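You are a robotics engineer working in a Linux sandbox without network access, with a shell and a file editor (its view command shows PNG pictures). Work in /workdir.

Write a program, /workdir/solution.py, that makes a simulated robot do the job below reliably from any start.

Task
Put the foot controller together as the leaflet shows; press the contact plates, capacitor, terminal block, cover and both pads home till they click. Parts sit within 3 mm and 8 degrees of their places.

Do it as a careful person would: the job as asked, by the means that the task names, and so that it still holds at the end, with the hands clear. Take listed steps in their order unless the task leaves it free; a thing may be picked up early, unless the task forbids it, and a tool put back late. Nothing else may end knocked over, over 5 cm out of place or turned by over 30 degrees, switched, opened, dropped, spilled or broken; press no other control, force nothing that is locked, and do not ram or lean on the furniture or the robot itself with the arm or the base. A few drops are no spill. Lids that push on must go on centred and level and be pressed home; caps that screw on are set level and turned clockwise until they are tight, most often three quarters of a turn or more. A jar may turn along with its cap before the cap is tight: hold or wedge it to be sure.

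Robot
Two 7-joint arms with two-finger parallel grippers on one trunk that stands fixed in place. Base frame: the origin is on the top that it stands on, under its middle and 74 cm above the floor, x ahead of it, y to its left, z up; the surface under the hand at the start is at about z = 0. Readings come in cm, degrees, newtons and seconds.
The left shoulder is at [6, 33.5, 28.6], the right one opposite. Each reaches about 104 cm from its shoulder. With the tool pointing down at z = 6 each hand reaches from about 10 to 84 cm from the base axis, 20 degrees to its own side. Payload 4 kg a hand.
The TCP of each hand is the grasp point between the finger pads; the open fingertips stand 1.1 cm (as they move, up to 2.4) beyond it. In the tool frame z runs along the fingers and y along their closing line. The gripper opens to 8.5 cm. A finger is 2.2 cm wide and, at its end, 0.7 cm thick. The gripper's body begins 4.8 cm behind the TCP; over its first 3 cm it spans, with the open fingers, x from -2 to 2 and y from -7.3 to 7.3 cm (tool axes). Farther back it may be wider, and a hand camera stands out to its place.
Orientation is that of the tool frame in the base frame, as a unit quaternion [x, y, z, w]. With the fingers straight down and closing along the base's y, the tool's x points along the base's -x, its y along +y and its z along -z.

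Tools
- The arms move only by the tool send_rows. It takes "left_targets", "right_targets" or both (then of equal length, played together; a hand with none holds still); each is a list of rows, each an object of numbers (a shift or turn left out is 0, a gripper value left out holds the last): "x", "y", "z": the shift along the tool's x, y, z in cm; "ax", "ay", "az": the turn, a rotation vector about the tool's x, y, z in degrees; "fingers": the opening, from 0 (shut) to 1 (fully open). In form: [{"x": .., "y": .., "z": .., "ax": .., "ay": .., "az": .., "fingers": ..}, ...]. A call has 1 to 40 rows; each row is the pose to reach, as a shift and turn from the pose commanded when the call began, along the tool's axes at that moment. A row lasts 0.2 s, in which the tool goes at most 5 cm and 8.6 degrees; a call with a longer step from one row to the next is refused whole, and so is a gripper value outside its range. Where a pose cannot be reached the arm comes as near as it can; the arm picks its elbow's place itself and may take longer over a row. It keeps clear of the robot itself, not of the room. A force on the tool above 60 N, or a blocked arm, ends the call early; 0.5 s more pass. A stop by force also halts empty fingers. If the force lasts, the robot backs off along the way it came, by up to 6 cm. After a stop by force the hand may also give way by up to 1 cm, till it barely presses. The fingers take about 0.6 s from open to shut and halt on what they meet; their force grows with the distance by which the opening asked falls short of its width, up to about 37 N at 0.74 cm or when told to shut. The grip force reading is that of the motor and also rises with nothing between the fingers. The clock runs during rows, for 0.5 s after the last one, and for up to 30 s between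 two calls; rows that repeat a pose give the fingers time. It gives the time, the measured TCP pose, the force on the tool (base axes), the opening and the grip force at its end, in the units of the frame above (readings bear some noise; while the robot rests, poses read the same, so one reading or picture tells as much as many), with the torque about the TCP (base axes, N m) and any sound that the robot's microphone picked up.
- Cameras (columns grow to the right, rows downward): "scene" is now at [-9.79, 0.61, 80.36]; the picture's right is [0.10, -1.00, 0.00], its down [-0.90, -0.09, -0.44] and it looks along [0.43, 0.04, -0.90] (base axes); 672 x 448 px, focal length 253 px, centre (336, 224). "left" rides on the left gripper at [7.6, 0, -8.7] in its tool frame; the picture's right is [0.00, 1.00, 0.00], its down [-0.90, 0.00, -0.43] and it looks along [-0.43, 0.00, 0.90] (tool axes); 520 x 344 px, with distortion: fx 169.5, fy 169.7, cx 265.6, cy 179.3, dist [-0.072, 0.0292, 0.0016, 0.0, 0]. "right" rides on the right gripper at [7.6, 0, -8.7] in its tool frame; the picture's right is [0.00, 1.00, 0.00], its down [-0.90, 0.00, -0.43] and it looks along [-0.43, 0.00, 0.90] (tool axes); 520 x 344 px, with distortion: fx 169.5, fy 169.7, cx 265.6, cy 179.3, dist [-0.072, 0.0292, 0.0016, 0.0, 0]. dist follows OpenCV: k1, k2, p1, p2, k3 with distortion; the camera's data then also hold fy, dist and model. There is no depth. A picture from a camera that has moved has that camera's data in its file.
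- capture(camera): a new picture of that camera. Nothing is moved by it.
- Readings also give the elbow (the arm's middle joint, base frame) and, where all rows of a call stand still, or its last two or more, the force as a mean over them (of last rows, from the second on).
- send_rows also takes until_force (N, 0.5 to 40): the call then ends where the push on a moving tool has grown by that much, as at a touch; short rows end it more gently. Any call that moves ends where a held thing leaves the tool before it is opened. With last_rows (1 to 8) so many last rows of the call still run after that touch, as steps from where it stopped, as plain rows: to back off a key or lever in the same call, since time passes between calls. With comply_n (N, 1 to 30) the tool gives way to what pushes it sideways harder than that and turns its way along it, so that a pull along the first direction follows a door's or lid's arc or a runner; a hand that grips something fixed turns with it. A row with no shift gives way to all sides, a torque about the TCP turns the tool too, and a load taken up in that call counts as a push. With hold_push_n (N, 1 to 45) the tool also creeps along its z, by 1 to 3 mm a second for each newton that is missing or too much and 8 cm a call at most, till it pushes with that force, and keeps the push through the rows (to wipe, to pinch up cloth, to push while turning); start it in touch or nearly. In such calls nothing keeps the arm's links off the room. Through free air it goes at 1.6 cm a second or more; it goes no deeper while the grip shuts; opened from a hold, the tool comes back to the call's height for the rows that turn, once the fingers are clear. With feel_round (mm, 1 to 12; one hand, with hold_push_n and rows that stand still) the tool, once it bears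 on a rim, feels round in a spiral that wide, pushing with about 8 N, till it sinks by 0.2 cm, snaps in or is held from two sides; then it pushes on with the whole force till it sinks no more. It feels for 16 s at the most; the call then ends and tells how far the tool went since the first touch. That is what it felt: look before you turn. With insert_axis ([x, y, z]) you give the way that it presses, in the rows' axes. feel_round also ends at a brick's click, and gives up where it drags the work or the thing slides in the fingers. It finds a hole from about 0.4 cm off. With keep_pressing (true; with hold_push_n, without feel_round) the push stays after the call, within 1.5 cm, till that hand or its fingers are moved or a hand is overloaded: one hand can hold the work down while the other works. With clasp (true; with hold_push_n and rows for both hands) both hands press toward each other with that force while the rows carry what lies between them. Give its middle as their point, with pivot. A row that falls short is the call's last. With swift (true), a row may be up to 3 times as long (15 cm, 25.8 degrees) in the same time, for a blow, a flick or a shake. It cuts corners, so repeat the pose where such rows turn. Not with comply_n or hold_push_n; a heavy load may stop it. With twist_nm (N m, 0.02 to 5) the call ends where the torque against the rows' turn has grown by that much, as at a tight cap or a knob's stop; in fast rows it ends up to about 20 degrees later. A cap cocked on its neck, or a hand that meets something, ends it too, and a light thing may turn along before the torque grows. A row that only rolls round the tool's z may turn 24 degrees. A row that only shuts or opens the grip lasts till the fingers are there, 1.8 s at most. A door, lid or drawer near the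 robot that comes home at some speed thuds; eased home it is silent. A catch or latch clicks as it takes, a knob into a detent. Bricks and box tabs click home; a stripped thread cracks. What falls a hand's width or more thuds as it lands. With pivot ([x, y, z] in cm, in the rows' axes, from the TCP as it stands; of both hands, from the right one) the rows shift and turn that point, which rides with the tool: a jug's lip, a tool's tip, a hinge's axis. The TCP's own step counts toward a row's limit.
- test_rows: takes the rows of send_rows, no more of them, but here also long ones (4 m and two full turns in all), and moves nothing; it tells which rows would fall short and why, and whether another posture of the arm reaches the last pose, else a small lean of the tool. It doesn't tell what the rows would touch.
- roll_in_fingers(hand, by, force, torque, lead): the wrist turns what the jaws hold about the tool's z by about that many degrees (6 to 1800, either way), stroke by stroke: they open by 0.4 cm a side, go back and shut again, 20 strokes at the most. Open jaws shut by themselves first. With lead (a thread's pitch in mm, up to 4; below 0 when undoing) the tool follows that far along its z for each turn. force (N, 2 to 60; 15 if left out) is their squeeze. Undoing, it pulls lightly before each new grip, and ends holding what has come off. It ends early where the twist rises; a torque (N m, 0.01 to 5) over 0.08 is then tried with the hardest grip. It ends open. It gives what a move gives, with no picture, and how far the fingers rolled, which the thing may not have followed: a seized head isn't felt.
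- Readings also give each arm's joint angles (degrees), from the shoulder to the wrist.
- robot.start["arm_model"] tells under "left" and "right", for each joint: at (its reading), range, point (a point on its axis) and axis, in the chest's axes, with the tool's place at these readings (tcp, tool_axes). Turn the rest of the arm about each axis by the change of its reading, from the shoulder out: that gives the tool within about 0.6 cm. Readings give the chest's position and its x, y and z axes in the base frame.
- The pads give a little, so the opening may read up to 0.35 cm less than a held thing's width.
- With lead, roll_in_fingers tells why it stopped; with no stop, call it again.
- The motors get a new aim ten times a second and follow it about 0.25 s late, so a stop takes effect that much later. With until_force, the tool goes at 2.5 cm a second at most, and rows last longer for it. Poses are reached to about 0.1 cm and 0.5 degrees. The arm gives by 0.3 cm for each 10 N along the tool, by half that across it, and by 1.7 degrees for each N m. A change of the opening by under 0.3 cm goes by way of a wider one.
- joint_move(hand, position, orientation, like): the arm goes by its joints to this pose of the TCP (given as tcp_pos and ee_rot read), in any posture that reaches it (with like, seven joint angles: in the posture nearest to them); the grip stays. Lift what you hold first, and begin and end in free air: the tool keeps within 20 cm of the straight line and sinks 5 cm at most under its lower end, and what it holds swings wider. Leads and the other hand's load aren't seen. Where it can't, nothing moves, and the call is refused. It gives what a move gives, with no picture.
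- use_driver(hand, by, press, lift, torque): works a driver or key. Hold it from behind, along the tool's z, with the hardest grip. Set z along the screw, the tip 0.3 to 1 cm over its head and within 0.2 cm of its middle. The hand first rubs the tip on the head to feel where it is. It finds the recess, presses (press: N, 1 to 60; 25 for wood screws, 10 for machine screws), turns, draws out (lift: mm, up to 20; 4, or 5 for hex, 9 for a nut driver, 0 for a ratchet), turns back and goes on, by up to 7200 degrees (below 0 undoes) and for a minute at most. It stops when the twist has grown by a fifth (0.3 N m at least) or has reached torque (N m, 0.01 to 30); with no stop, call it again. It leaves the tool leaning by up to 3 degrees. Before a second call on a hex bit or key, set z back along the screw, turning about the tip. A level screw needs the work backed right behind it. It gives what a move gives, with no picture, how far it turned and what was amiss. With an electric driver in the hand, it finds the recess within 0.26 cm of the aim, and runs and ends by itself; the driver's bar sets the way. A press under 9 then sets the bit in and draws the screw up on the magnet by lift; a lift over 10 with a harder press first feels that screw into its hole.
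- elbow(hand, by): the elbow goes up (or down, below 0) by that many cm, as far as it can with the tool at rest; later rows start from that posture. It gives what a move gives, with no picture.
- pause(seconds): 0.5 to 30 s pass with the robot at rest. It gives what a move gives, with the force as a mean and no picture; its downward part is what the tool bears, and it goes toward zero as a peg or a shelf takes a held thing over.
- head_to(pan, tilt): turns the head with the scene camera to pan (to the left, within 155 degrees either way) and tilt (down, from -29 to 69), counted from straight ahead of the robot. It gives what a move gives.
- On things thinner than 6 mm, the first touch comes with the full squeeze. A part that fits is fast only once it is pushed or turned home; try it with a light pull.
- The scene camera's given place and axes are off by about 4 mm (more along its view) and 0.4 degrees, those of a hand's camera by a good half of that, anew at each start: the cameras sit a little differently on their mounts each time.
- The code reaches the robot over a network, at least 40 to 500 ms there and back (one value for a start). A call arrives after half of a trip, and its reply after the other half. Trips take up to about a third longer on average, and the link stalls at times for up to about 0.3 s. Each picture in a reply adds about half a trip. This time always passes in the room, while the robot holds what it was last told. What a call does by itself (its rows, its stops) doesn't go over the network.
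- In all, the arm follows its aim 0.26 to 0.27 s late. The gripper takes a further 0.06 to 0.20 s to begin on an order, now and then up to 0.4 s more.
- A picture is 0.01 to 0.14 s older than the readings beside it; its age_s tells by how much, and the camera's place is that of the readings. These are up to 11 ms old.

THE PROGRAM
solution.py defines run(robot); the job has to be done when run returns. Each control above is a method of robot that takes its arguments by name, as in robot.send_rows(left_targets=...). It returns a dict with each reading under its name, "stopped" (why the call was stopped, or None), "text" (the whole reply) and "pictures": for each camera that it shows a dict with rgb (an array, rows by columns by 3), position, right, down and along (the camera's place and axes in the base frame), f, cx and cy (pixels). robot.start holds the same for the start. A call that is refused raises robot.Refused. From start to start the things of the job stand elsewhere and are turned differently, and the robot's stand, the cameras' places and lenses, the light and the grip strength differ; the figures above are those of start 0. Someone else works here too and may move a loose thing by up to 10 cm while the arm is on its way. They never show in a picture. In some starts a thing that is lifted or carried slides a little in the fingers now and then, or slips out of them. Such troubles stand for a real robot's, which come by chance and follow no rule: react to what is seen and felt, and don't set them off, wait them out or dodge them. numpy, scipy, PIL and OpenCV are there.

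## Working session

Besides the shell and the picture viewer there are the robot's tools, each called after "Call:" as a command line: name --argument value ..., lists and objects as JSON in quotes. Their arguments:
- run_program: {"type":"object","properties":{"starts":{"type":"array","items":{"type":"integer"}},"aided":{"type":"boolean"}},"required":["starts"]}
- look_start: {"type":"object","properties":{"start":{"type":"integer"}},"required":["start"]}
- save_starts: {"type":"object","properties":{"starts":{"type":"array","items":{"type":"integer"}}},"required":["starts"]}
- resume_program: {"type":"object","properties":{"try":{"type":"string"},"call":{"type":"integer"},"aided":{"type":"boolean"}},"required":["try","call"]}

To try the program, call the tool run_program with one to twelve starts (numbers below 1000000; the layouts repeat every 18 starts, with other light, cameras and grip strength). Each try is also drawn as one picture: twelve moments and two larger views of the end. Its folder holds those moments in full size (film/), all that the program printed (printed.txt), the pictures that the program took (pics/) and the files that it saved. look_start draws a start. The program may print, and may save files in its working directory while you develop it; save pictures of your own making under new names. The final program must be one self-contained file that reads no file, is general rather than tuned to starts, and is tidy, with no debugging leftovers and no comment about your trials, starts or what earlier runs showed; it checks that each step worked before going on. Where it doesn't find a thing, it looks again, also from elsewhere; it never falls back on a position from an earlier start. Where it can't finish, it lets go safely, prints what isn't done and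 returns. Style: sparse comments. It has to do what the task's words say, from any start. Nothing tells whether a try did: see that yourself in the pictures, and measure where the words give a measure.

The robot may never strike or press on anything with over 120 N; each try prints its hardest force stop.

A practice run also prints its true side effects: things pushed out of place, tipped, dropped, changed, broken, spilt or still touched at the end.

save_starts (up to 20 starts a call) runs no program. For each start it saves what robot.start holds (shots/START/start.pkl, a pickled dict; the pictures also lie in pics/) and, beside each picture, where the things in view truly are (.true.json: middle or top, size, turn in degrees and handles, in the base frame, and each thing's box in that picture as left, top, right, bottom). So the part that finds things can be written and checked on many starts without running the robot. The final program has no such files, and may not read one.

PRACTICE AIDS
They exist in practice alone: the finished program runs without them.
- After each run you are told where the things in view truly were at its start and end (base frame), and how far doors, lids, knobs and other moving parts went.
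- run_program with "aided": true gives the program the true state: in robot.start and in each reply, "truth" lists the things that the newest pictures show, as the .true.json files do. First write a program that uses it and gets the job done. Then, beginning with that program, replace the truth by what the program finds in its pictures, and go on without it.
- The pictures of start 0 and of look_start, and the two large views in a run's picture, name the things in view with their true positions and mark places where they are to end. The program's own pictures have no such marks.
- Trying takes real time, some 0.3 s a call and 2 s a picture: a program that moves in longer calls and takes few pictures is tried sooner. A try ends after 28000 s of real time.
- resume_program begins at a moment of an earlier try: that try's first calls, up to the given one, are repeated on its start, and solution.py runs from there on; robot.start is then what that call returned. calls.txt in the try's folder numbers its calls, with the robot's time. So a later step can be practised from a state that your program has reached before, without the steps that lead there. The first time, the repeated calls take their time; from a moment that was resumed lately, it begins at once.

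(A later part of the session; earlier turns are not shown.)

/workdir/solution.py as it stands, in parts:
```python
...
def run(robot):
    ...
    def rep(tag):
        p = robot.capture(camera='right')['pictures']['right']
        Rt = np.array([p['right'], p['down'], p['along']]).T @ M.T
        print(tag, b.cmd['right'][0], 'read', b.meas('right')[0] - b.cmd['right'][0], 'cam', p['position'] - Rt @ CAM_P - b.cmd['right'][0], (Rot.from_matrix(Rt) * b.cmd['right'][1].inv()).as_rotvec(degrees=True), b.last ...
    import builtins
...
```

```bash
cd /workdir
cat > dev/a_geo.py <<'EOF'
"""Assembles the foot controller. Lengths are in cm, angles in degrees, poses are 4x4 matrices."""
import itertools

import cv2
import numpy as np
from scipy.spatial.transform import Rotation

HANDS = ('left', 'right')


class Trouble(Exception):
    """A step did not work out."""


# ---------------------------------------------------------------- poses

def shift(x=0.0, y=0.0, z=0.0):
    pose = np.eye(4)
    pose[:3, 3] = x, y, z
    return pose


def turn(x=0.0, y=0.0, z=0.0):
    pose = np.eye(4)
    pose[:3, :3] = cv2.Rodrigues(np.radians([x, y, z]))[0]
    return pose


def flat(x, y, yaw=0.0, z=0.0):
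    return shift(x, y, z) @ turn(z=yaw)


def inv(pose):
    out = np.eye(4)
    out[:3, :3] = pose[:3, :3].T
    out[:3, 3] = -pose[:3, :3].T @ pose[:3, 3]
    return out


def apply(pose, points):
    return np.asarray(points, float) @ pose[:3, :3].T + pose[:3, 3]


def rotvec(pose):
    return Rotation.from_matrix(pose[:3, :3]).as_rotvec(degrees=True)


def norm(vector):
    return np.linalg.norm(vector, axis=-1)


def bearing(vector):
    return float(np.degrees(np.arctan2(vector[1], vector[0])))


def wrap(angle, period=360.0):
    return (angle + period / 2) % period - period / 2


def gap(a, b):
    """Distance and angle between two poses."""
    return norm(a[:3, 3] - b[:3, 3]), norm(rotvec(inv(a) @ b))


def swing(a, b):
    """Rotation vector of the shortest turn from direction a to direction b."""
    axis = np.cross(a, b)
    return axis / max(norm(axis), 1e-9) * np.degrees(np.arctan2(norm(axis), np.dot(a, b)))


DOWN = turn(y=180)
MOUNT = shift(7.6, 0, -8.7) @ turn(z=90) @ turn(x=-25.46)


def tool_at(x, y, z, yaw, tilt=0.0):
    return flat(x, y, yaw, z) @ DOWN @ turn(y=tilt)

EOF
cat > dev/explore_lib.py <<'EOF'
import pickle
np.set_printoptions(precision=2, suppress=True, linewidth=200)
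class X:
    def __init__(s, robot, hand):
        s.r, s.h = robot, hand; s.last = robot.start
        s.sh = np.array([6, 33.5 if hand == 'left' else -33.5]); s.cmd = s.meas()
    def meas(s):
        T = shift(*s.last[s.h + '_tcp_pos']); T[:3, :3] = Rotation.from_quat(s.last[s.h + '_ee_rot']).as_matrix(); return T
    def send(s, poses, fingers=None, **kw):
        for i in range(0, len(poses), 18):
            rows = []
            for P in poses[i:i + 18]:
                D = inv(s.cmd) @ P
                rows.append(dict(zip(('x', 'y', 'z', 'ax', 'ay', 'az'), map(float, np.r_[D[:3, 3], rotvec(D)]))))
                if fingers is not None: rows[-1]['fingers'] = fingers / 8.5
            s.last = s.r.send_rows(**{s.h + '_targets': rows}, **kw); s.cmd = P
            g = gap(s.cmd, s.meas())
            if s.last['stopped'] or g[0] > .5 or g[1] > 1.5:
                print('SHORT', s.h, g, s.last['stopped'], [k for k in s.last if k not in s.r.start]); s.cmd = s.meas(); return False
        return True
    def split(s, T):
        sw = swing([0, 0, -1], T[:3, 2]); yaw = bearing(-(turn(*-sw) @ T)[:3, 0]); az = bearing(T[:2, 3] - s.sh)
        return np.r_[T[:3, 3], sw[:2], az + (yaw - az) % 360]
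    def go(s, T, step=4.0, **kw):
        a, b = s.split(s.cmd), s.split(T); d = b - a
        n = int(max(1, np.ceil(norm(d[:3]) / step), np.ceil((norm(d[3:5]) + abs(d[5])) / 8)))
        return s.send([shift(*v[:3]) @ turn(v[3], v[4]) @ turn(z=v[5]) @ DOWN for v in np.linspace(a, b, n + 1)[1:]], **kw)
    def hop(s, T, z=10):
        if s.cmd[2, 3] < z: s.go(shift(z=z - s.cmd[2, 3]) @ s.cmd)
        s.go(shift(z=max(0, z - T[2, 3])) @ T)
        if T[2, 3] < z: s.go(T)
    def snap(s, name):
        s.last = s.r.pause(seconds=0.5)
        r = s.r.capture(camera=s.h)
        pickle.dump(dict(hand=s.h, pic=r['pictures'][s.h], truth=r.get('truth'), last={k: v for k, v in s.last.items() if k != 'pictures'}), open(f'{name}.pkl', 'wb'))
EOF
cat > dev/e1.py <<'EOF'
def run(robot):
    L, R = X(robot, 'left'), X(robot, 'right')
    def view(b, name, p, yaw, tilt, h, ang):
        T = tool_at(0, 0, 0, yaw, tilt)
        d = np.array([np.cos(np.radians(yaw)), np.sin(np.radians(yaw)), 0])
        c = np.array(p, float) + [0, 0, h] - d * h * np.tan(np.radians(ang))
        b.hop(shift(*(c - (T @ MOUNT)[:3, 3])) @ T); b.snap(name)
    def around(b, name, p, yaws):
        for k, y in enumerate(yaws):
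            view(b, f'{name}_t{k}', p, y, -15, 10.5, 8)
            view(b, f'{name}_s{k}', p, y, -35, 6.2, 48)
    L.go(tool_at(15, 62, 32, 0))
    for k, y in enumerate([0, -90, -180, -270]):
        view(R, f'calR_a{k}', [26.4, 12, 0], y, 0, 16, 10)
        view(R, f'calR_b{k}', [26.4, 12, 0], y, 10, 22, 5)
    around(R, 'block', [16.2, 16.2, 1.3], [159, -111, -21])
    around(R, 'basep', [26.4, 15, 1.0], [0, -90, 180])
    around(R, 'bases', [26.4, 7, 1.0], [180, 90, 0])
    around(R, 'cont', [34.4, 4.3, 1.0], [-28, -118, 152, 72])
    around(R, 'cap', [45.8, 11.3, 1.0], [121])
    around(R, 'spring', [42.6, 5.4, 1.0], [100])
    around(R, 'plunger', [40.9, 0.4, 1.5], [90, -80])
    around(R, 'toe', [44, -9.1, 1.0], [-90, 90])
    around(R, 'heel', [31.8, -12.3, 1.0], [104, 194])
    around(R, 'cover', [19.5, -9.8, 4.0], [191, -79, 11])
    for k, y in enumerate([11, -79, 191, 101]):
        view(R, f'cover_a{k}', [19.5, -9.8, 0], y, 0, 17, 25)
    around(R, 'term', [25.5, 25.2, 1.0], [38])
    for o in (8.5, 6, 4.5, 3, 1.5, 0):
        R.hop(tool_at(38, 14, 3.5, 0), 3.4 if o < 8 else 10); R.send([R.cmd] * 3, fingers=o)
        R.go(tool_at(38, 14, 0, 0), step=.2, until_force=3)
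        print(o, R.last['right_opening'], R.last['right_tcp_pos'], R.last['right_force']); R.snap(f'touch_{o}')
    R.hop(tool_at(25, -15, 32, 0)); R.send([R.cmd] * 3, fingers=8.5)
    L.go(tool_at(40, 35, 25, -90))
    around(L, 'rod', [33.9, 35.5, 1.0], [-90, 180, 90])
    around(L, 'plate', [42.1, 28.7, 1.0], [109, -71])
    around(L, 'cont2', [34.3, 24.1, 1.0], [-110, 70])
    L.hop(tool_at(40, 35, 25, 90))
EOF
cat dev/a_geo.py dev/explore_lib.py dev/e1.py > solution.py
```

```text
(no output)
```

Call:
run_program --starts '[0]' --aided true

```text
start 0: the program ran to its end; ended at 509 s after 422 calls; force stops 0; side effects: none; picture: runs/006_start0/film.png
truly, at the start (base frame, cm): porcelain block middle [16.2, 16.2, 1.3], turned -111.0 degrees; carbon rod middle [31.4, 35.5, 1.4], turned -90.0 degrees; carbon rod middle [36.4, 35.5, 1.4], turned -90.0 degrees; porcelain plate middle [42.1, 28.7, 0.4], turned 19.0 degrees; return spring middle [42.6, 5.4, 1.1], turned -77.0 degrees; plunger middle [40.9, 0.4, 1.7], turned -98.0 degrees; contact plate middle [34.4, 4.3, 1.1], turned 62.0 degrees; contact plate middle [34.3, 24.1, 1.1], turned -110.0 degrees; capacitor middle [45.8, 11.3, 1.0], turned 121.0 degrees; terminal block middle [25.5, 25.2, 0.9], turned -52.0 degrees; controller cover middle [19.5, -9.8, 2.0], turned 101.0 degrees; toe pad middle [44.0, -9.1, 0.6], turned -74.0 degrees; heel pad middle [31.8, -12.3, 0.6], turned 14.0 degrees; folded blue t-shirt middle [23.6, 53.5, 3.1], turned -89.0 degrees; controller leaflet middle [59.9, 10.8, 13.3], turned -89.0 degrees; folded blue t-shirt middle [23.9, 53.9, 1.0], turned -91.0 degrees
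truly, at the end (base frame, cm): porcelain block middle [16.2, 16.2, 1.3], turned -111.0 degrees; carbon rod middle [31.4, 35.5, 1.4], turned -90.0 degrees; carbon rod middle [36.4, 35.5, 1.4], turned -90.0 degrees; porcelain plate middle [42.1, 28.7, 0.4], turned 19.0 degrees; return spring middle [42.6, 5.4, 1.1], turned -77.0 degrees; plunger middle [40.9, 0.4, 1.7], turned -98.0 degrees; contact plate middle [34.4, 4.3, 1.1], turned 62.0 degrees; contact plate middle [34.3, 24.1, 1.1], turned -110.0 degrees; capacitor middle [45.8, 11.3, 1.0], turned 121.0 degrees; terminal block middle [25.5, 25.2, 0.9], turned -52.0 degrees; controller cover middle [19.5, -9.8, 2.0], turned 101.0 degrees; toe pad middle [44.0, -9.1, 0.6], turned -74.0 degrees; heel pad middle [31.8, -12.3, 0.6], turned 14.0 degrees; field ring middle [22.9, -26.5, 2.6], turned -90.0 degrees; armature middle [39.9, -28.1, 6.7], turned -90.0 degrees; folded blue t-shirt middle [23.6, 53.5, 3.1], turned -89.0 degrees
pproached as far as the arm can', "right joints allow a turn about the tool's z of"]
SHORT right (np.float64(2.7098085068356053), np.float64(6.626103145328642)) None ['right hand out of reach, approached as far as the arm can', "right joints allow a turn about the tool's z of"]
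SHORT right (np.float64(1.0953538241134693), np.float64(0.16205682887045575)) stopped in row 15 (right hand): the force on the tool changed by as much as was asked; the commanded pose now lies on the row's line, as far along as the tool got ["right joints allow a turn about the tool's z of", 'stopped in row 15 (right hand)']
8.5 8.54 [38.09, 14.06, 1.09] [0.0, 0.6, 0.9]
SHORT right (np.float64(1.8700267377767625), np.float64(0.22918281247555797)) stopped in row 10 (right hand): the force on the tool changed by as much as was asked; the commanded pose now lies on the row's line, as far along as the tool got ["right joints allow a turn about the tool's z of", 'stopped in row 10 (right hand)']
6 6.05 [38.0, 13.99, 1.87] [0.0, -0.6, 0.2]
SHORT right (np.float64(2.1742584942917897), np.float64(0.3437736457600459)) stopped in row 9 (right hand): the force on the tool changed by as much as was asked; the commanded pose now lies on the row's line, as far along as the tool got ["right joints allow a turn about the tool's z of", 'stopped in row 9 (right hand)']
4.5 4.5 [37.87, 13.96, 2.17] [0.4, 0.6, 0.4]
SHORT right (np.float64(2.363070037049262), np.float64(0.34377364576001784)) stopped in row 8 (right hand): the force on the tool changed by as much as was asked; the commanded pose now lies on the row's line, as far along as the tool got ["right joints allow a turn about the tool's z of", 'stopped in row 8 (right hand)']
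3 3.05 [38.08, 14.09, 2.36] [-0.1, -0.6, 0.7]
SHORT right (np.float64(2.4307406278745582), np.float64(0.229182812475586)) stopped in row 8 (right hand): the force on the tool changed by as much as was asked; the commanded pose now lies on the row's line, as far along as the tool got ["right joints allow a turn about the tool's z of", 'stopped in row 8 (right hand)']
1.5 1.55 [38.06, 14.0, 2.43] [-0.9, -0.5, 0.4]
SHORT right (np.float64(2.4018742681497716), np.float64(0.3800558118977477)) stopped in row 8 (right hand): the force on the tool changed by as much as was asked; the commanded pose now lies on the row's line, as far along as the tool got ["right joints allow a turn about the tool's z of", 'stopped in row 8 (right hand)']
0 0.0 [37.91, 14.03, 2.4] [-0.3, -0.1, 0.8]
```

```bash
cd /workdir; R=runs/006_start0; cut -c1-200 $R/printed.txt | head -4; cat > dev/crop.py <<'EOF'
import sys,pickle,cv2,numpy as np
# crop.py out half scale cols  file:x,y,z ...
out,half,sc,cols=sys.argv[1],int(sys.argv[2]),float(sys.argv[3]),int(sys.argv[4])
ims=[]
for a in sys.argv[5:]:
    f,p=a.split(':'); p=np.array(eval(p),float); P=pickle.load(open(f,'rb'))['pic']
    q=np.array([P['right'],P['down'],P['along']])@(p-P['position']); u=q[:2]/q[2]; r2=u@u; u=u*(1-.072*r2+.0292*r2*r2)*169.5+[P['cx'],P['cy']]
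    im=cv2.getRectSubPix(np.ascontiguousarray(P['rgb'][...,::-1]),(2*half,2*half),(round(u[0])+.5,round(u[1])+.5))[::-1,::-1]
    im=cv2.resize(im,None,fx=sc,fy=sc,interpolation=cv2.INTER_CUBIC); im=(255*(im/255)**.8).astype(np.uint8)
    cv2.putText(im,f.split('/')[-1],(5,15),0,0.5,(0,255,255),1); ims.append(im)
while len(ims)%cols: ims.append(ims[0]*0)
cv2.imwrite(out,np.vstack([np.hstack(ims[i:i+cols]) for i in range(0,len(ims),cols)]))
EOF
python3 dev/crop.py tmp/a.png 55 3.5 5 $R/cont_s{0,1,2,3}.pkl:34.4,4.3,1 $R/cont_t0.pkl:34.4,4.3,1 $R/cap_s0.pkl:45.8,11.3,1 $R/spring_{s0,t0}.pkl:42.6,5.4,1 $R/plunger_{s0,t0}.pkl:40.9,0.4,1.7 $R/toe_s0.pkl:44,-9.1,.6 $R/heel_s{0,1}.pkl:31.8,-12.3,.6 $R/term_t0.pkl:25.5,25.2,1 $R/plate_s0.pkl:42.1,28.7,0.4 $R/rod_{s0,s1,t0}.pkl:35,35.5,1 $R/cover_s{0,1}.pkl:19.5,-9.8,4
```

```text
SHORT right (np.float64(1.1581321118602785), np.float64(6.494137920281009)) None ['right hand out of reach, approached as far as the arm can', "right joints allow a turn about the tool's z of"]
SHORT right (np.float64(2.7098085068356053), np.float64(6.626103145328642)) None ['right hand out of reach, approached as far as the arm can', "right joints allow a turn about the tool's z of"]
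SHORT right (np.float64(1.0953538241134693), np.float64(0.16205682887045575)) stopped in row 15 (right hand): the force on the tool changed by as much as was asked; the commanded pose now lies on the 
8.5 8.54 [38.09, 14.06, 1.09] [0.0, 0.6, 0.9]
```

View /workdir/tmp/a.png

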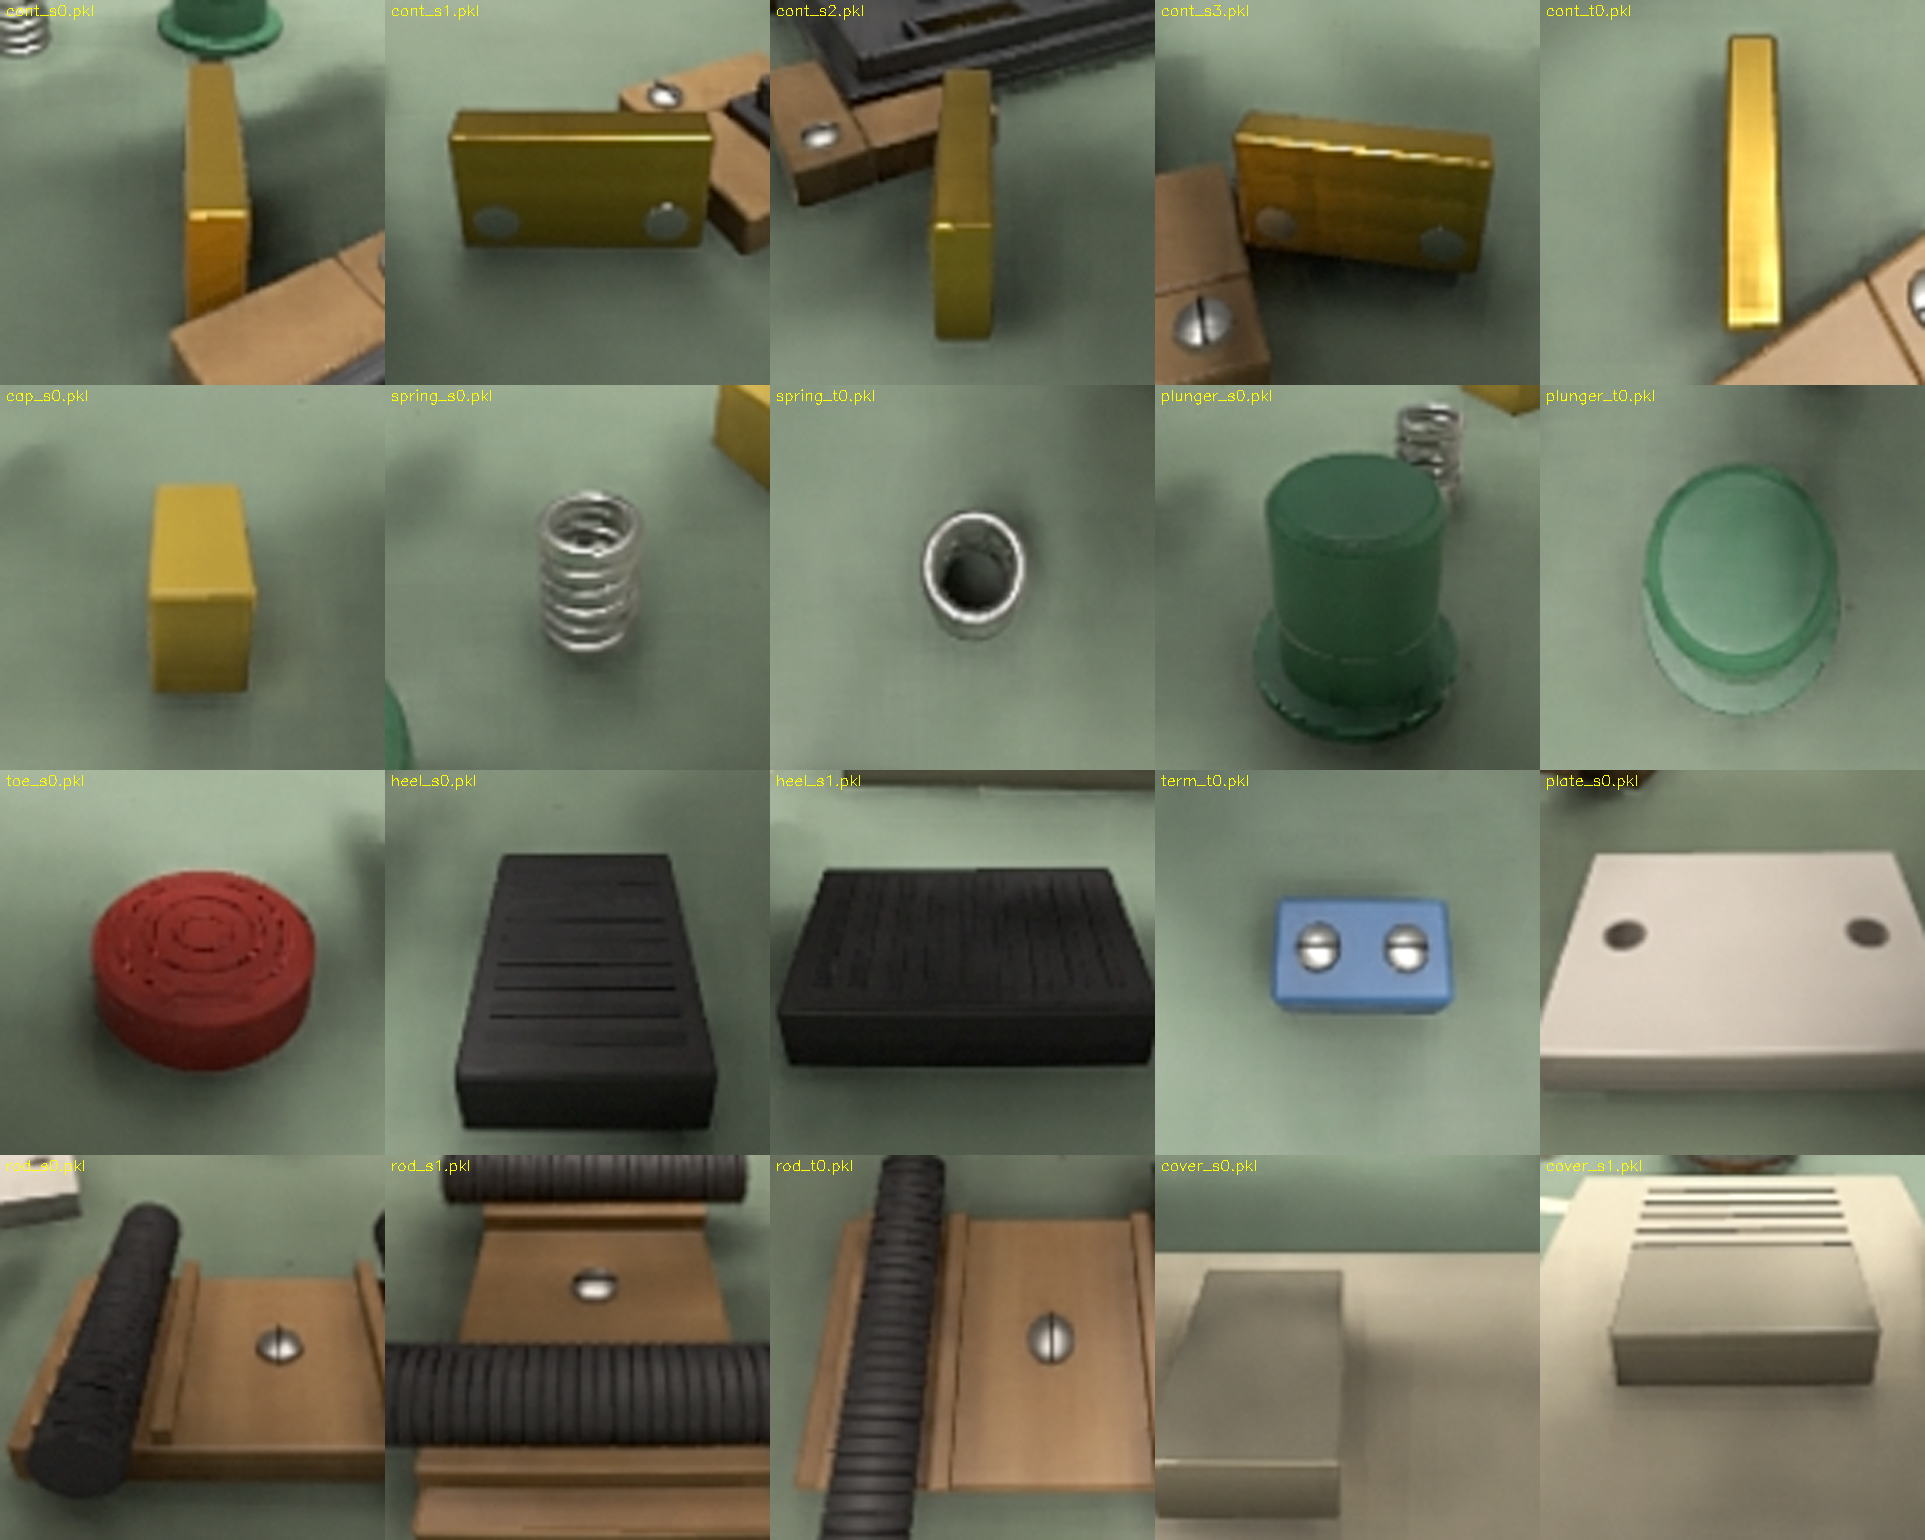

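```bash
cd /workdir; cat > dev/b_shape.py <<'EOF'

# ---------------------------------------------------------------- shapes

class Prism:
    """A convex outline drawn out along z. Of its edges, those named can be seen: top, bottom, upright."""

    def __init__(self, outline, low, high, edges='tbu', frame=None):
        frame = np.eye(4) if frame is None else frame
        count, axes = len(outline), frame[:3, :3].T
        side = np.roll(outline, -1, 0) - outline
        normals = np.c_[side[:, 1], -side[:, 0], np.zeros(count)] / norm(side)[:, None] @ axes
        bottom, top = (apply(frame, np.c_[outline, np.full(count, z)]) for z in (low, high))
        self.corners = np.vstack([bottom, top])
        self.normals = np.vstack([normals, -axes[2], axes[2]])
        self.offsets = np.sum(self.normals * np.vstack([bottom, bottom[0], top[0]]), 1)
        self.edges = []
        for i in range(count):
            j = (i + 1) % count
            if 't' in edges:
                self.edges.append((top[i], top[j], normals[i], axes[2], True))
            if 'b' in edges:
                self.edges.append((bottom[i], bottom[j], normals[i], -axes[2], True))
            if 'u' in edges:
                self.edges.append((bottom[i], top[i], normals[i], normals[i - 1], count == 4))

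    def hides(self, eye, points):
        start = self.normals @ eye - self.offsets + 0.01
        rate = (points - eye) @ self.normals.T
        rate[np.abs(rate) < 1e-9] = 1e-9
        enter = np.where(rate < 0, -start / rate, 0).max(1)
        leave = np.where(rate > 0, -start / rate, 1).min(1)
        return enter < np.minimum(leave, 1)

    def distance(self, points):
        return (points @ self.normals.T - self.offsets).max(-1)


def box(length, width, low, high, x=0.0, y=0.0, **options):
    return Prism(np.array([[1, 1], [-1, 1], [-1, -1], [1, -1]]) * [length / 2, width / 2] + [x, y], low, high, **options)


def disc(diameter, low, high, x=0.0, y=0.0, **options):
    angles = np.arange(24) * np.pi / 12
    return Prism(np.c_[np.cos(angles), np.sin(angles)] * diameter * 0.503 + [x, y], low, high, **options)


class Shape:
    """Solid prisms, and marks that only add edges, with points sampled along the edges."""

    def __init__(self, solids, marks=(), spacing=0.2):
        self.solids = solids
        self.corners = np.vstack([solid.corners for solid in solids])
        self.middle = (self.corners.min(0) + self.corners.max(0)) / 2
        self.radius = norm(self.corners - self.middle).max()
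        rows = []
        for prism in [*solids, *marks]:
            for a, b, first, second, sharp in prism.edges:
                count = int(norm(b - a) / spacing + 0.7)
                rows += [np.r_[a + (b - a) * (k + 0.5) / count, (b - a) / norm(b - a), first, second, sharp]
                         for k in range(count)]
        self.points, self.tangents, self.first, self.second, sharp = np.split(np.array(rows), [3, 6, 9, 12], 1)
        self.sharp = sharp[:, 0] > 0

    def hides(self, eye, points):
        return np.any([solid.hides(eye, points) for solid in self.solids], 0)

    def distance(self, points):
        return np.min([solid.distance(points) for solid in self.solids], 0)

    def edges_from(self, eye):
        """Points and directions of the edges that face the eye, and which of them are outlines."""
        sight = eye - self.points
        first, second = np.sum(sight * self.first, 1) > 0, np.sum(sight * self.second, 1) > 0
        seen = np.flatnonzero((first ^ second) | (first & self.sharp))
        seen = seen[~self.hides(eye, self.points[seen])]
        return self.points[seen], self.tangents[seen], (first ^ second)[seen]

EOF
cat > dev/tools.py <<'EOF'
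import pickle,glob,sys
np.set_printoptions(precision=3, suppress=True, linewidth=200)
class V0:
    def __init__(s,f):
        D=pickle.load(open(f,'rb')); P=D['pic']; s.D=D; s.name=f.split('/')[-1]; s.hand=D.get('hand','right')
        s.rgb=P['rgb'].astype(np.float32); G=shift(*P['position']); G[:3,:3]=Rotation.from_matrix(np.array([P['right'],P['down'],P['along']]).T).as_matrix()
        s.tool=G@inv(MOUNT); s.pose=G; s.f=np.array([P['f'],P.get('fy',P['f'])]); s.c=np.array([P['cx'],P['cy']])-.5; s.dist=P.get('dist',np.zeros(5))
    def project(s,pts):
        q=apply(inv(s.pose),pts); z=np.maximum(q[...,2],.1); x,y=q[...,0]/z,q[...,1]/z; r=x*x+y*y; k1,k2,p1,p2,k3=s.dist
        g=1+r*(k1+r*(k2+r*k3))
        return np.stack([x*g+2*p1*x*y+p2*(r+2*x*x),y*g+p1*(r+2*y*y)+2*p2*x*y],-1)*s.f+s.c
def samp(im,uv,interp=cv2.INTER_LINEAR):
    uv=uv.astype(np.float32); sh=uv.shape[:-1]; uv=uv.reshape(sh[0],-1,2)
    return cv2.remap(im,uv,None,interp,borderMode=cv2.BORDER_REPLICATE).reshape(sh+im.shape[2:])
def ortho(v,T,xr,yr,z,res=.025):
    X,Y=np.meshgrid(np.arange(xr[0],xr[1],res),np.arange(yr[1],yr[0],-res))
    im=samp(v.rgb,v.project(apply(T,np.stack([X,Y,X*0+z],-1))),cv2.INTER_CUBIC)[...,::-1]
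    im=np.ascontiguousarray((255*(im.clip(0,255)/255)**.6).astype(np.uint8))
    for x in range(int(np.ceil(xr[0])),int(xr[1])+1):
        for y in range(int(np.ceil(yr[0])),int(yr[1])+1):
            cv2.circle(im,(round((x-xr[0])/res),round((yr[1]-y)/res)),2 if x%5==0 and y%5==0 else 1,(0,0,255),-1)
    return im
def overlay(v,items,size=600,pad=8,gamma=.7):
    uvs=[]
    for sh,T in items:
        p,t,o=sh.edges_from(apply(inv(T),v.pose[:3,3])); uvs.append((v.project(apply(T,p)),o))
    a=np.vstack([u for u,o in uvs]).clip(0,v.rgb.shape[1::-1]); c=(a.min(0)+a.max(0))/2; h=(a.max(0)-a.min(0)).max()/2+pad
    g=np.linspace(h,-h,size); im=samp(v.rgb,np.stack(np.meshgrid(g+c[0],g+c[1]),-1),cv2.INTER_CUBIC)[...,::-1]
    im=np.ascontiguousarray((255*(im.clip(0,255)/255)**gamma).astype(np.uint8))
    for u,o in uvs:
        for q,k in zip((h-(u-c))/(2*h)*(size-1),o): cv2.circle(im,(round(q[0]*4),round(q[1]*4)),4,(0,0,255) if k else (255,0,255),-1,cv2.LINE_AA,2)
    cv2.putText(im,getattr(v,'name',''),(5,15),0,0.5,(0,255,255),1)
    return im
def sheet(ims,cols,out='tmp/a.png'):
    h=max(i.shape[0] for i in ims);w=max(i.shape[1] for i in ims)
    ims=[np.pad(i,((0,h-i.shape[0]),(0,w-i.shape[1]),(0,0))) for i in ims]
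    while len(ims)%cols: ims.append(ims[0]*0)
    cv2.imwrite(out,np.vstack([np.hstack(ims[i:i+cols]) for i in range(0,len(ims),cols)]))
EOF
cat > tmp/t.py <<'EOF'
for f in ['a_geo','b_shape','tools']: exec(open(f'dev/{f}.py').read())
R='runs/006_start0/'
B=flat(26.4,12,-90)
sheet([ortho(V0(R+n+'.pkl'),B,(-11,11),(-7,7),z) for n,z in [('calR_a0',.8),('calR_a2',.8),('bases_t2',1.0),('basep_t0',1.0)]],2)
EOF
python3 tmp/t.py
```

```text
(no output)
```

View /workdir/tmp/a.png

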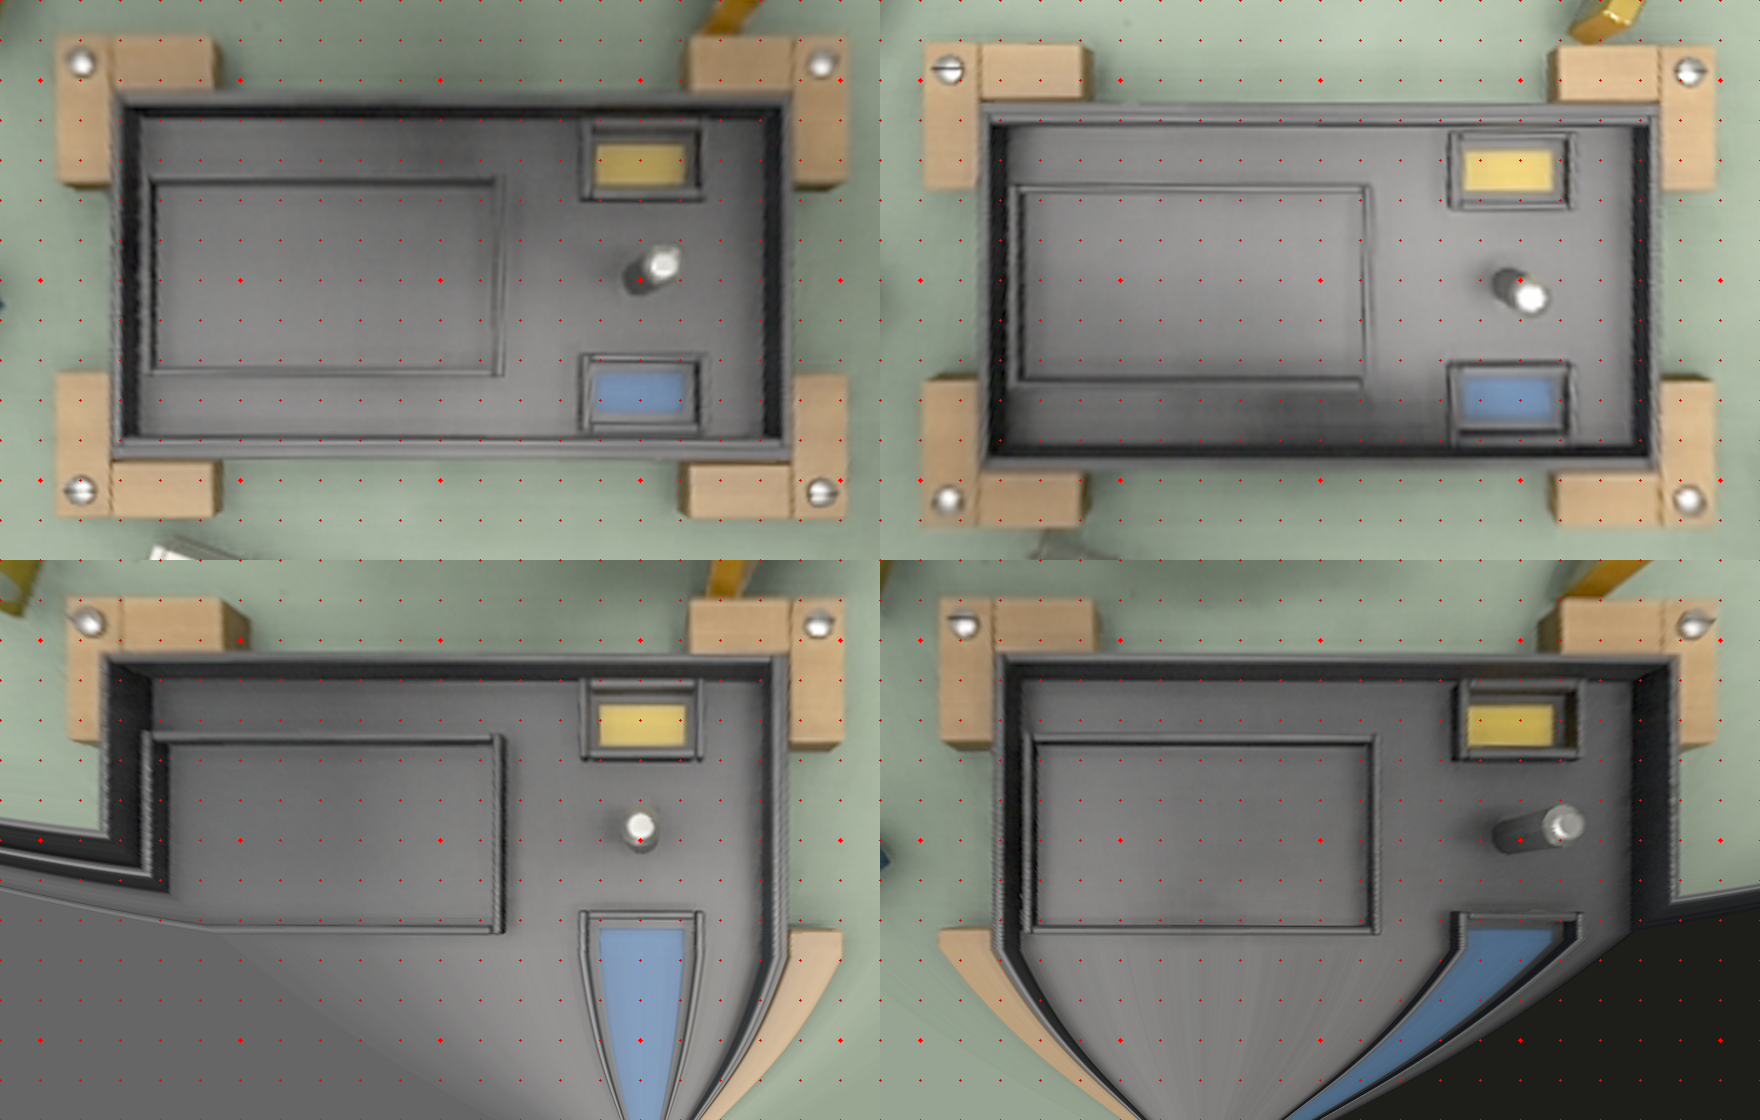

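```bash
cd /workdir; cat >> dev/tools.py <<'EOF'
from scipy.optimize import least_squares
def match0(v,pts,tan,reach):
    uv=v.project(pts); t=v.project(pts+.05*tan)-uv; t/=norm(t)[:,None]+1e-9; n=t[:,::-1]*[-1,1]
    s=np.arange(-reach-1,reach+1.01,.5)
    prof=sum(samp(v.rgb,uv[:,None]+n[:,None]*s[:,None]+t[:,None]*k,cv2.INTER_CUBIC) for k in(-1,0,1))/3
    g=norm((prof[:,2:]-prof[:,:-2])); s=s[1:-1]
    pk=(g[:,1:-1]>=g[:,:-2])&(g[:,1:-1]>g[:,2:]); sc=np.where(pk,g[:,1:-1]*np.exp(-.5*(s[1:-1]/(.6*reach))**2),0); k=sc.argmax(1)+1; i=np.arange(len(uv))
    a,b,c=g[i,k-1],g[i,k],g[i,k+1]; off=s[k]+.25*(a-c)/np.minimum(a-2*b+c,-1e-6)
    ok=(sc.max(1)>6)&(uv[:,0]>5)&(uv[:,0]<515)&(uv[:,1]>5)&(uv[:,1]<200)&(apply(inv(v.pose),pts)[:,2]>1)
    return uv+n*off[:,None],n,ok
def fitdims(build,P,free,views,mounts,fit_mount=False,reaches=(4,3,2,2,1.5,1.5)):
    # build(P)-> solids, marks, pose
    def allpts(P,idx=None):
        so,ma,T=build(P); E=[e for p in [*so,*ma] for e in p.edges]
        if idx is None:
            idx=np.array([(i,(k+.5)/c) for i,e in enumerate(E) for c in [int(norm(e[1]-e[0])/.2+.7)] for k in range(c)])
        A=np.array([e[0] for e in E])[idx[:,0].astype(int)];B=np.array([e[1] for e in E])[idx[:,0].astype(int)]
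        return apply(T,A+(B-A)*idx[:,1:]),idx
    P=dict(P); h=views[0].hand
    for reach in reaches:
        so,ma,T=build(P); sh=Shape(so,ma); W,idx=allpts(P); M=[]
        key={tuple(p):i for i,p in enumerate(sh.points)}
        for v in views:
            v.pose=v.tool@mounts[v.hand]
            p,t,o=sh.edges_from(apply(inv(T),v.pose[:3,3])); ii=np.array([key[tuple(q)] for q in p])
            u,n,ok=match0(v,apply(T,p),t@T[:3,:3].T,reach); M.append((ii[ok],u[ok],n[ok]))
        def res(x):
            Q=dict(P); Q.update({k:P[k]+d for k,d in zip(free,x)}); W,_=allpts(Q,idx); r=[]
            for v,(ii,u,n) in zip(views,M):
                if fit_mount: v.pose=v.tool@mounts[h]@shift(*x[-6:-3])@turn(*x[-3:])
                r.append(np.sum((v.project(W[ii])-u)*n,1))
            return np.r_[np.concatenate(r),x*.5]
        o=least_squares(res,np.zeros(len(free)+6*fit_mount),loss='cauchy',f_scale=.4,max_nfev=8,diff_step=None)
        P.update({k:P[k]+d for k,d in zip(free,o.x)})
        if fit_mount: mounts[h]=mounts[h]@shift(*o.x[-6:-3])@turn(*o.x[-3:])
    print({k:round(float(P[k]),3) for k in free},'med',np.median(np.abs(o.fun)).round(3),len(o.fun))
    for v in views: v.pose=v.tool@mounts[v.hand]
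    so,ma,T=build(P); return P,Shape(so,ma),T
EOF
cat > tmp/t.py <<'EOF'
for f in ['a_geo','b_shape','tools']: exec(open(f'dev/{f}.py').read())
R='runs/006_start0/'
def frame_(L,W,t,lo,hi,x=0,y=0,**o):
    return [box(t,W,lo,hi,x+s*(L-t)/2,y,**o) for s in(-1,1)]+[box(L,t,lo,hi,x,y+s*(W-t)/2,**o) for s in(-1,1)]
def base(P):
    g=type('P',(),P)
    so=[box(g.L,g.W,0,g.F)]+frame_(g.rl,g.rw,g.rt,g.F,g.rh,edges='t')
    for a in(-1,1):
        for b in(-1,1):
            so+=[box(g.jx-g.jxi,g.jy-g.jy0,0,g.jh,a*(g.jx+g.jxi)/2,b*(g.jy+g.jy0)/2),box(g.jx-g.jx0,g.jy-g.jyi,0,g.jh-.02,a*(g.jx+g.jx0)/2,b*(g.jy+g.jyi)/2)]
    so+=frame_(g.pl,g.pw,g.pt,g.F,g.ph,g.px,edges='t')+[disc(g.pd,g.F,g.pz,g.qx)]
    for b in(-1,1): so+=frame_(g.sl,g.sw,g.pt,g.F,g.sh,g.sx,b*g.sy,edges='t')
    ma=[box(g.ml,g.mw,g.F,g.mz,g.sx,b*g.sy,edges='t') for b in(-1,1)]
    return so,ma,flat(g.x,g.y,g.yaw,g.z)@turn(g.rx,g.ry)
P=dict(x=26.4,y=12,yaw=-90,z=0,rx=0,ry=0,L=17,W=9.2,F=.6,rl=16.4,rw=8.6,rt=.2,rh=1.4,jx=9.95,jy=6.05,jxi=8.53,jyi=4.63,jx0=5.9,jy0=2.45,jh=.8,pl=8.95,pw=5.05,pt=.2,ph=1.,px=-3.05,pd=.9,pz=2.35,qx=4.85,sl=3.15,sw=1.95,sh=1.2,sx=4.85,sy=2.85,ml=2.3,mw=1.1,mz=.62)
views=[V0(f) for f in sorted(glob.glob(R+'calR*.pkl')+glob.glob(R+'base*.pkl'))]
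m={'right':MOUNT.copy()}
P,sh,T=fitdims(base,P,['x','y','yaw'],views[:8],m,True,(4,3,2))
P,sh,T=fitdims(base,P,list(P),views,m,True,(3,2,2,2,1.5,1.5,1.5))
print(m['right'][:3,3],rotvec(inv(MOUNT)@m['right']))
pickle.dump(m,open('tmp/m0.pkl','wb'))
sheet([overlay(views[i],[(sh,T)],900) for i in (0,8,14,17)],2)
for v in views: print(v.name,end=' '); fitdims(base,P,['x','y','z','yaw'],[v],m,False,(1.5,1.5))
EOF
python3 tmp/t.py
```

```text
{'x': 26.398, 'y': 11.978, 'yaw': -90.036} med 0.746 7058
{'x': 26.385, 'y': 11.872, 'yaw': -89.943, 'z': -0.049, 'rx': -0.026, 'ry': 0.033, 'L': 16.876, 'W': 9.469, 'F': 0.582, 'rl': 16.628, 'rw': 8.811, 'rt': 0.305, 'rh': 1.436, 'jx': 9.943, 'jy': 6.054, 'jxi': 8.614, 'jyi': 4.724, 'jx0': 6.017, 'jy0': 2.437, 'jh': 0.879, 'pl': 8.89, 'pw': 4.954, 'pt': 0.123, 'ph': 1.116, 'px': -3.21, 'pd': 0.896, 'pz': 2.343, 'qx': 4.795, 'sl': 3.047, 'sw': 1.888, 'sh': 1.123, 'sx': 4.788, 'sy': 2.899, 'ml': 2.166, 'mw': 0.993, 'mz': 0.718} med 0.331 23486
[ 7.714  0.082 -8.816] [ 0.087  0.24  -0.106]
basep_s0.pkl {'x': 26.379, 'y': 11.865, 'z': -0.039, 'yaw': -89.895} med 0.455 1058
basep_s1.pkl {'x': 26.386, 'y': 11.884, 'z': -0.055, 'yaw': -89.907} med 0.352 712
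basep_s2.pkl {'x': 26.377, 'y': 11.869, 'z': -0.047, 'yaw': -89.937} med 0.336 1006
basep_t0.pkl {'x': 26.401, 'y': 11.868, 'z': -0.045, 'yaw': -89.907} med 0.361 1022
basep_t1.pkl {'x': 26.383, 'y': 11.877, 'z': -0.072, 'yaw': -89.928} med 0.189 818
basep_t2.pkl {'x': 26.391, 'y': 11.874, 'z': -0.038, 'yaw': -89.924} med 0.228 1029
bases_s0.pkl {'x': 26.406, 'y': 11.884, 'z': -0.043, 'yaw': -89.984} med 0.406 980
bases_s1.pkl {'x': 26.377, 'y': 11.863, 'z': -0.035, 'yaw': -89.901} med 0.35 879
bases_s2.pkl {'x': 26.383, 'y': 11.867, 'z': -0.047, 'yaw': -89.934} med 0.394 998
bases_t0.pkl {'x': 26.386, 'y': 11.864, 'z': -0.046, 'yaw': -89.942} med 0.256 982
bases_t1.pkl {'x': 26.378, 'y': 11.884, 'z': -0.049, 'yaw': -89.918} med 0.185 799
bases_t2.pkl {'x': 26.396, 'y': 11.876, 'z': -0.043, 'yaw': -89.994} med 0.256 970
calR_a0.pkl {'x': 26.375, 'y': 11.863, 'z': -0.064, 'yaw': -89.948} med 0.3 1597
calR_a1.pkl {'x': 26.388, 'y': 11.865, 'z': -0.071, 'yaw': -89.925} med 0.284 1318
calR_a2.pkl {'x': 26.384, 'y': 11.875, 'z': -0.051, 'yaw': -89.956} med 0.271 1644
calR_a3.pkl {'x': 26.389, 'y': 11.859, 'z': -0.062, 'yaw': -89.948} med 0.258 1246
calR_b0.pkl {'x': 26.374, 'y': 11.89, 'z': -0.079, 'yaw': -89.925} med 0.339 1722
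calR_b1.pkl {'x': 26.393, 'y': 11.912, 'z': -0.082, 'yaw': -89.959} med 0.361 1400
calR_b2.pkl {'x': 26.358, 'y': 11.874, 'z': -0.06, 'yaw': -89.932} med 0.338 1702
calR_b3.pkl {'x': 26.372, 'y': 11.859, 'z': -0.107, 'yaw': -89.92} med 0.357 1351
```

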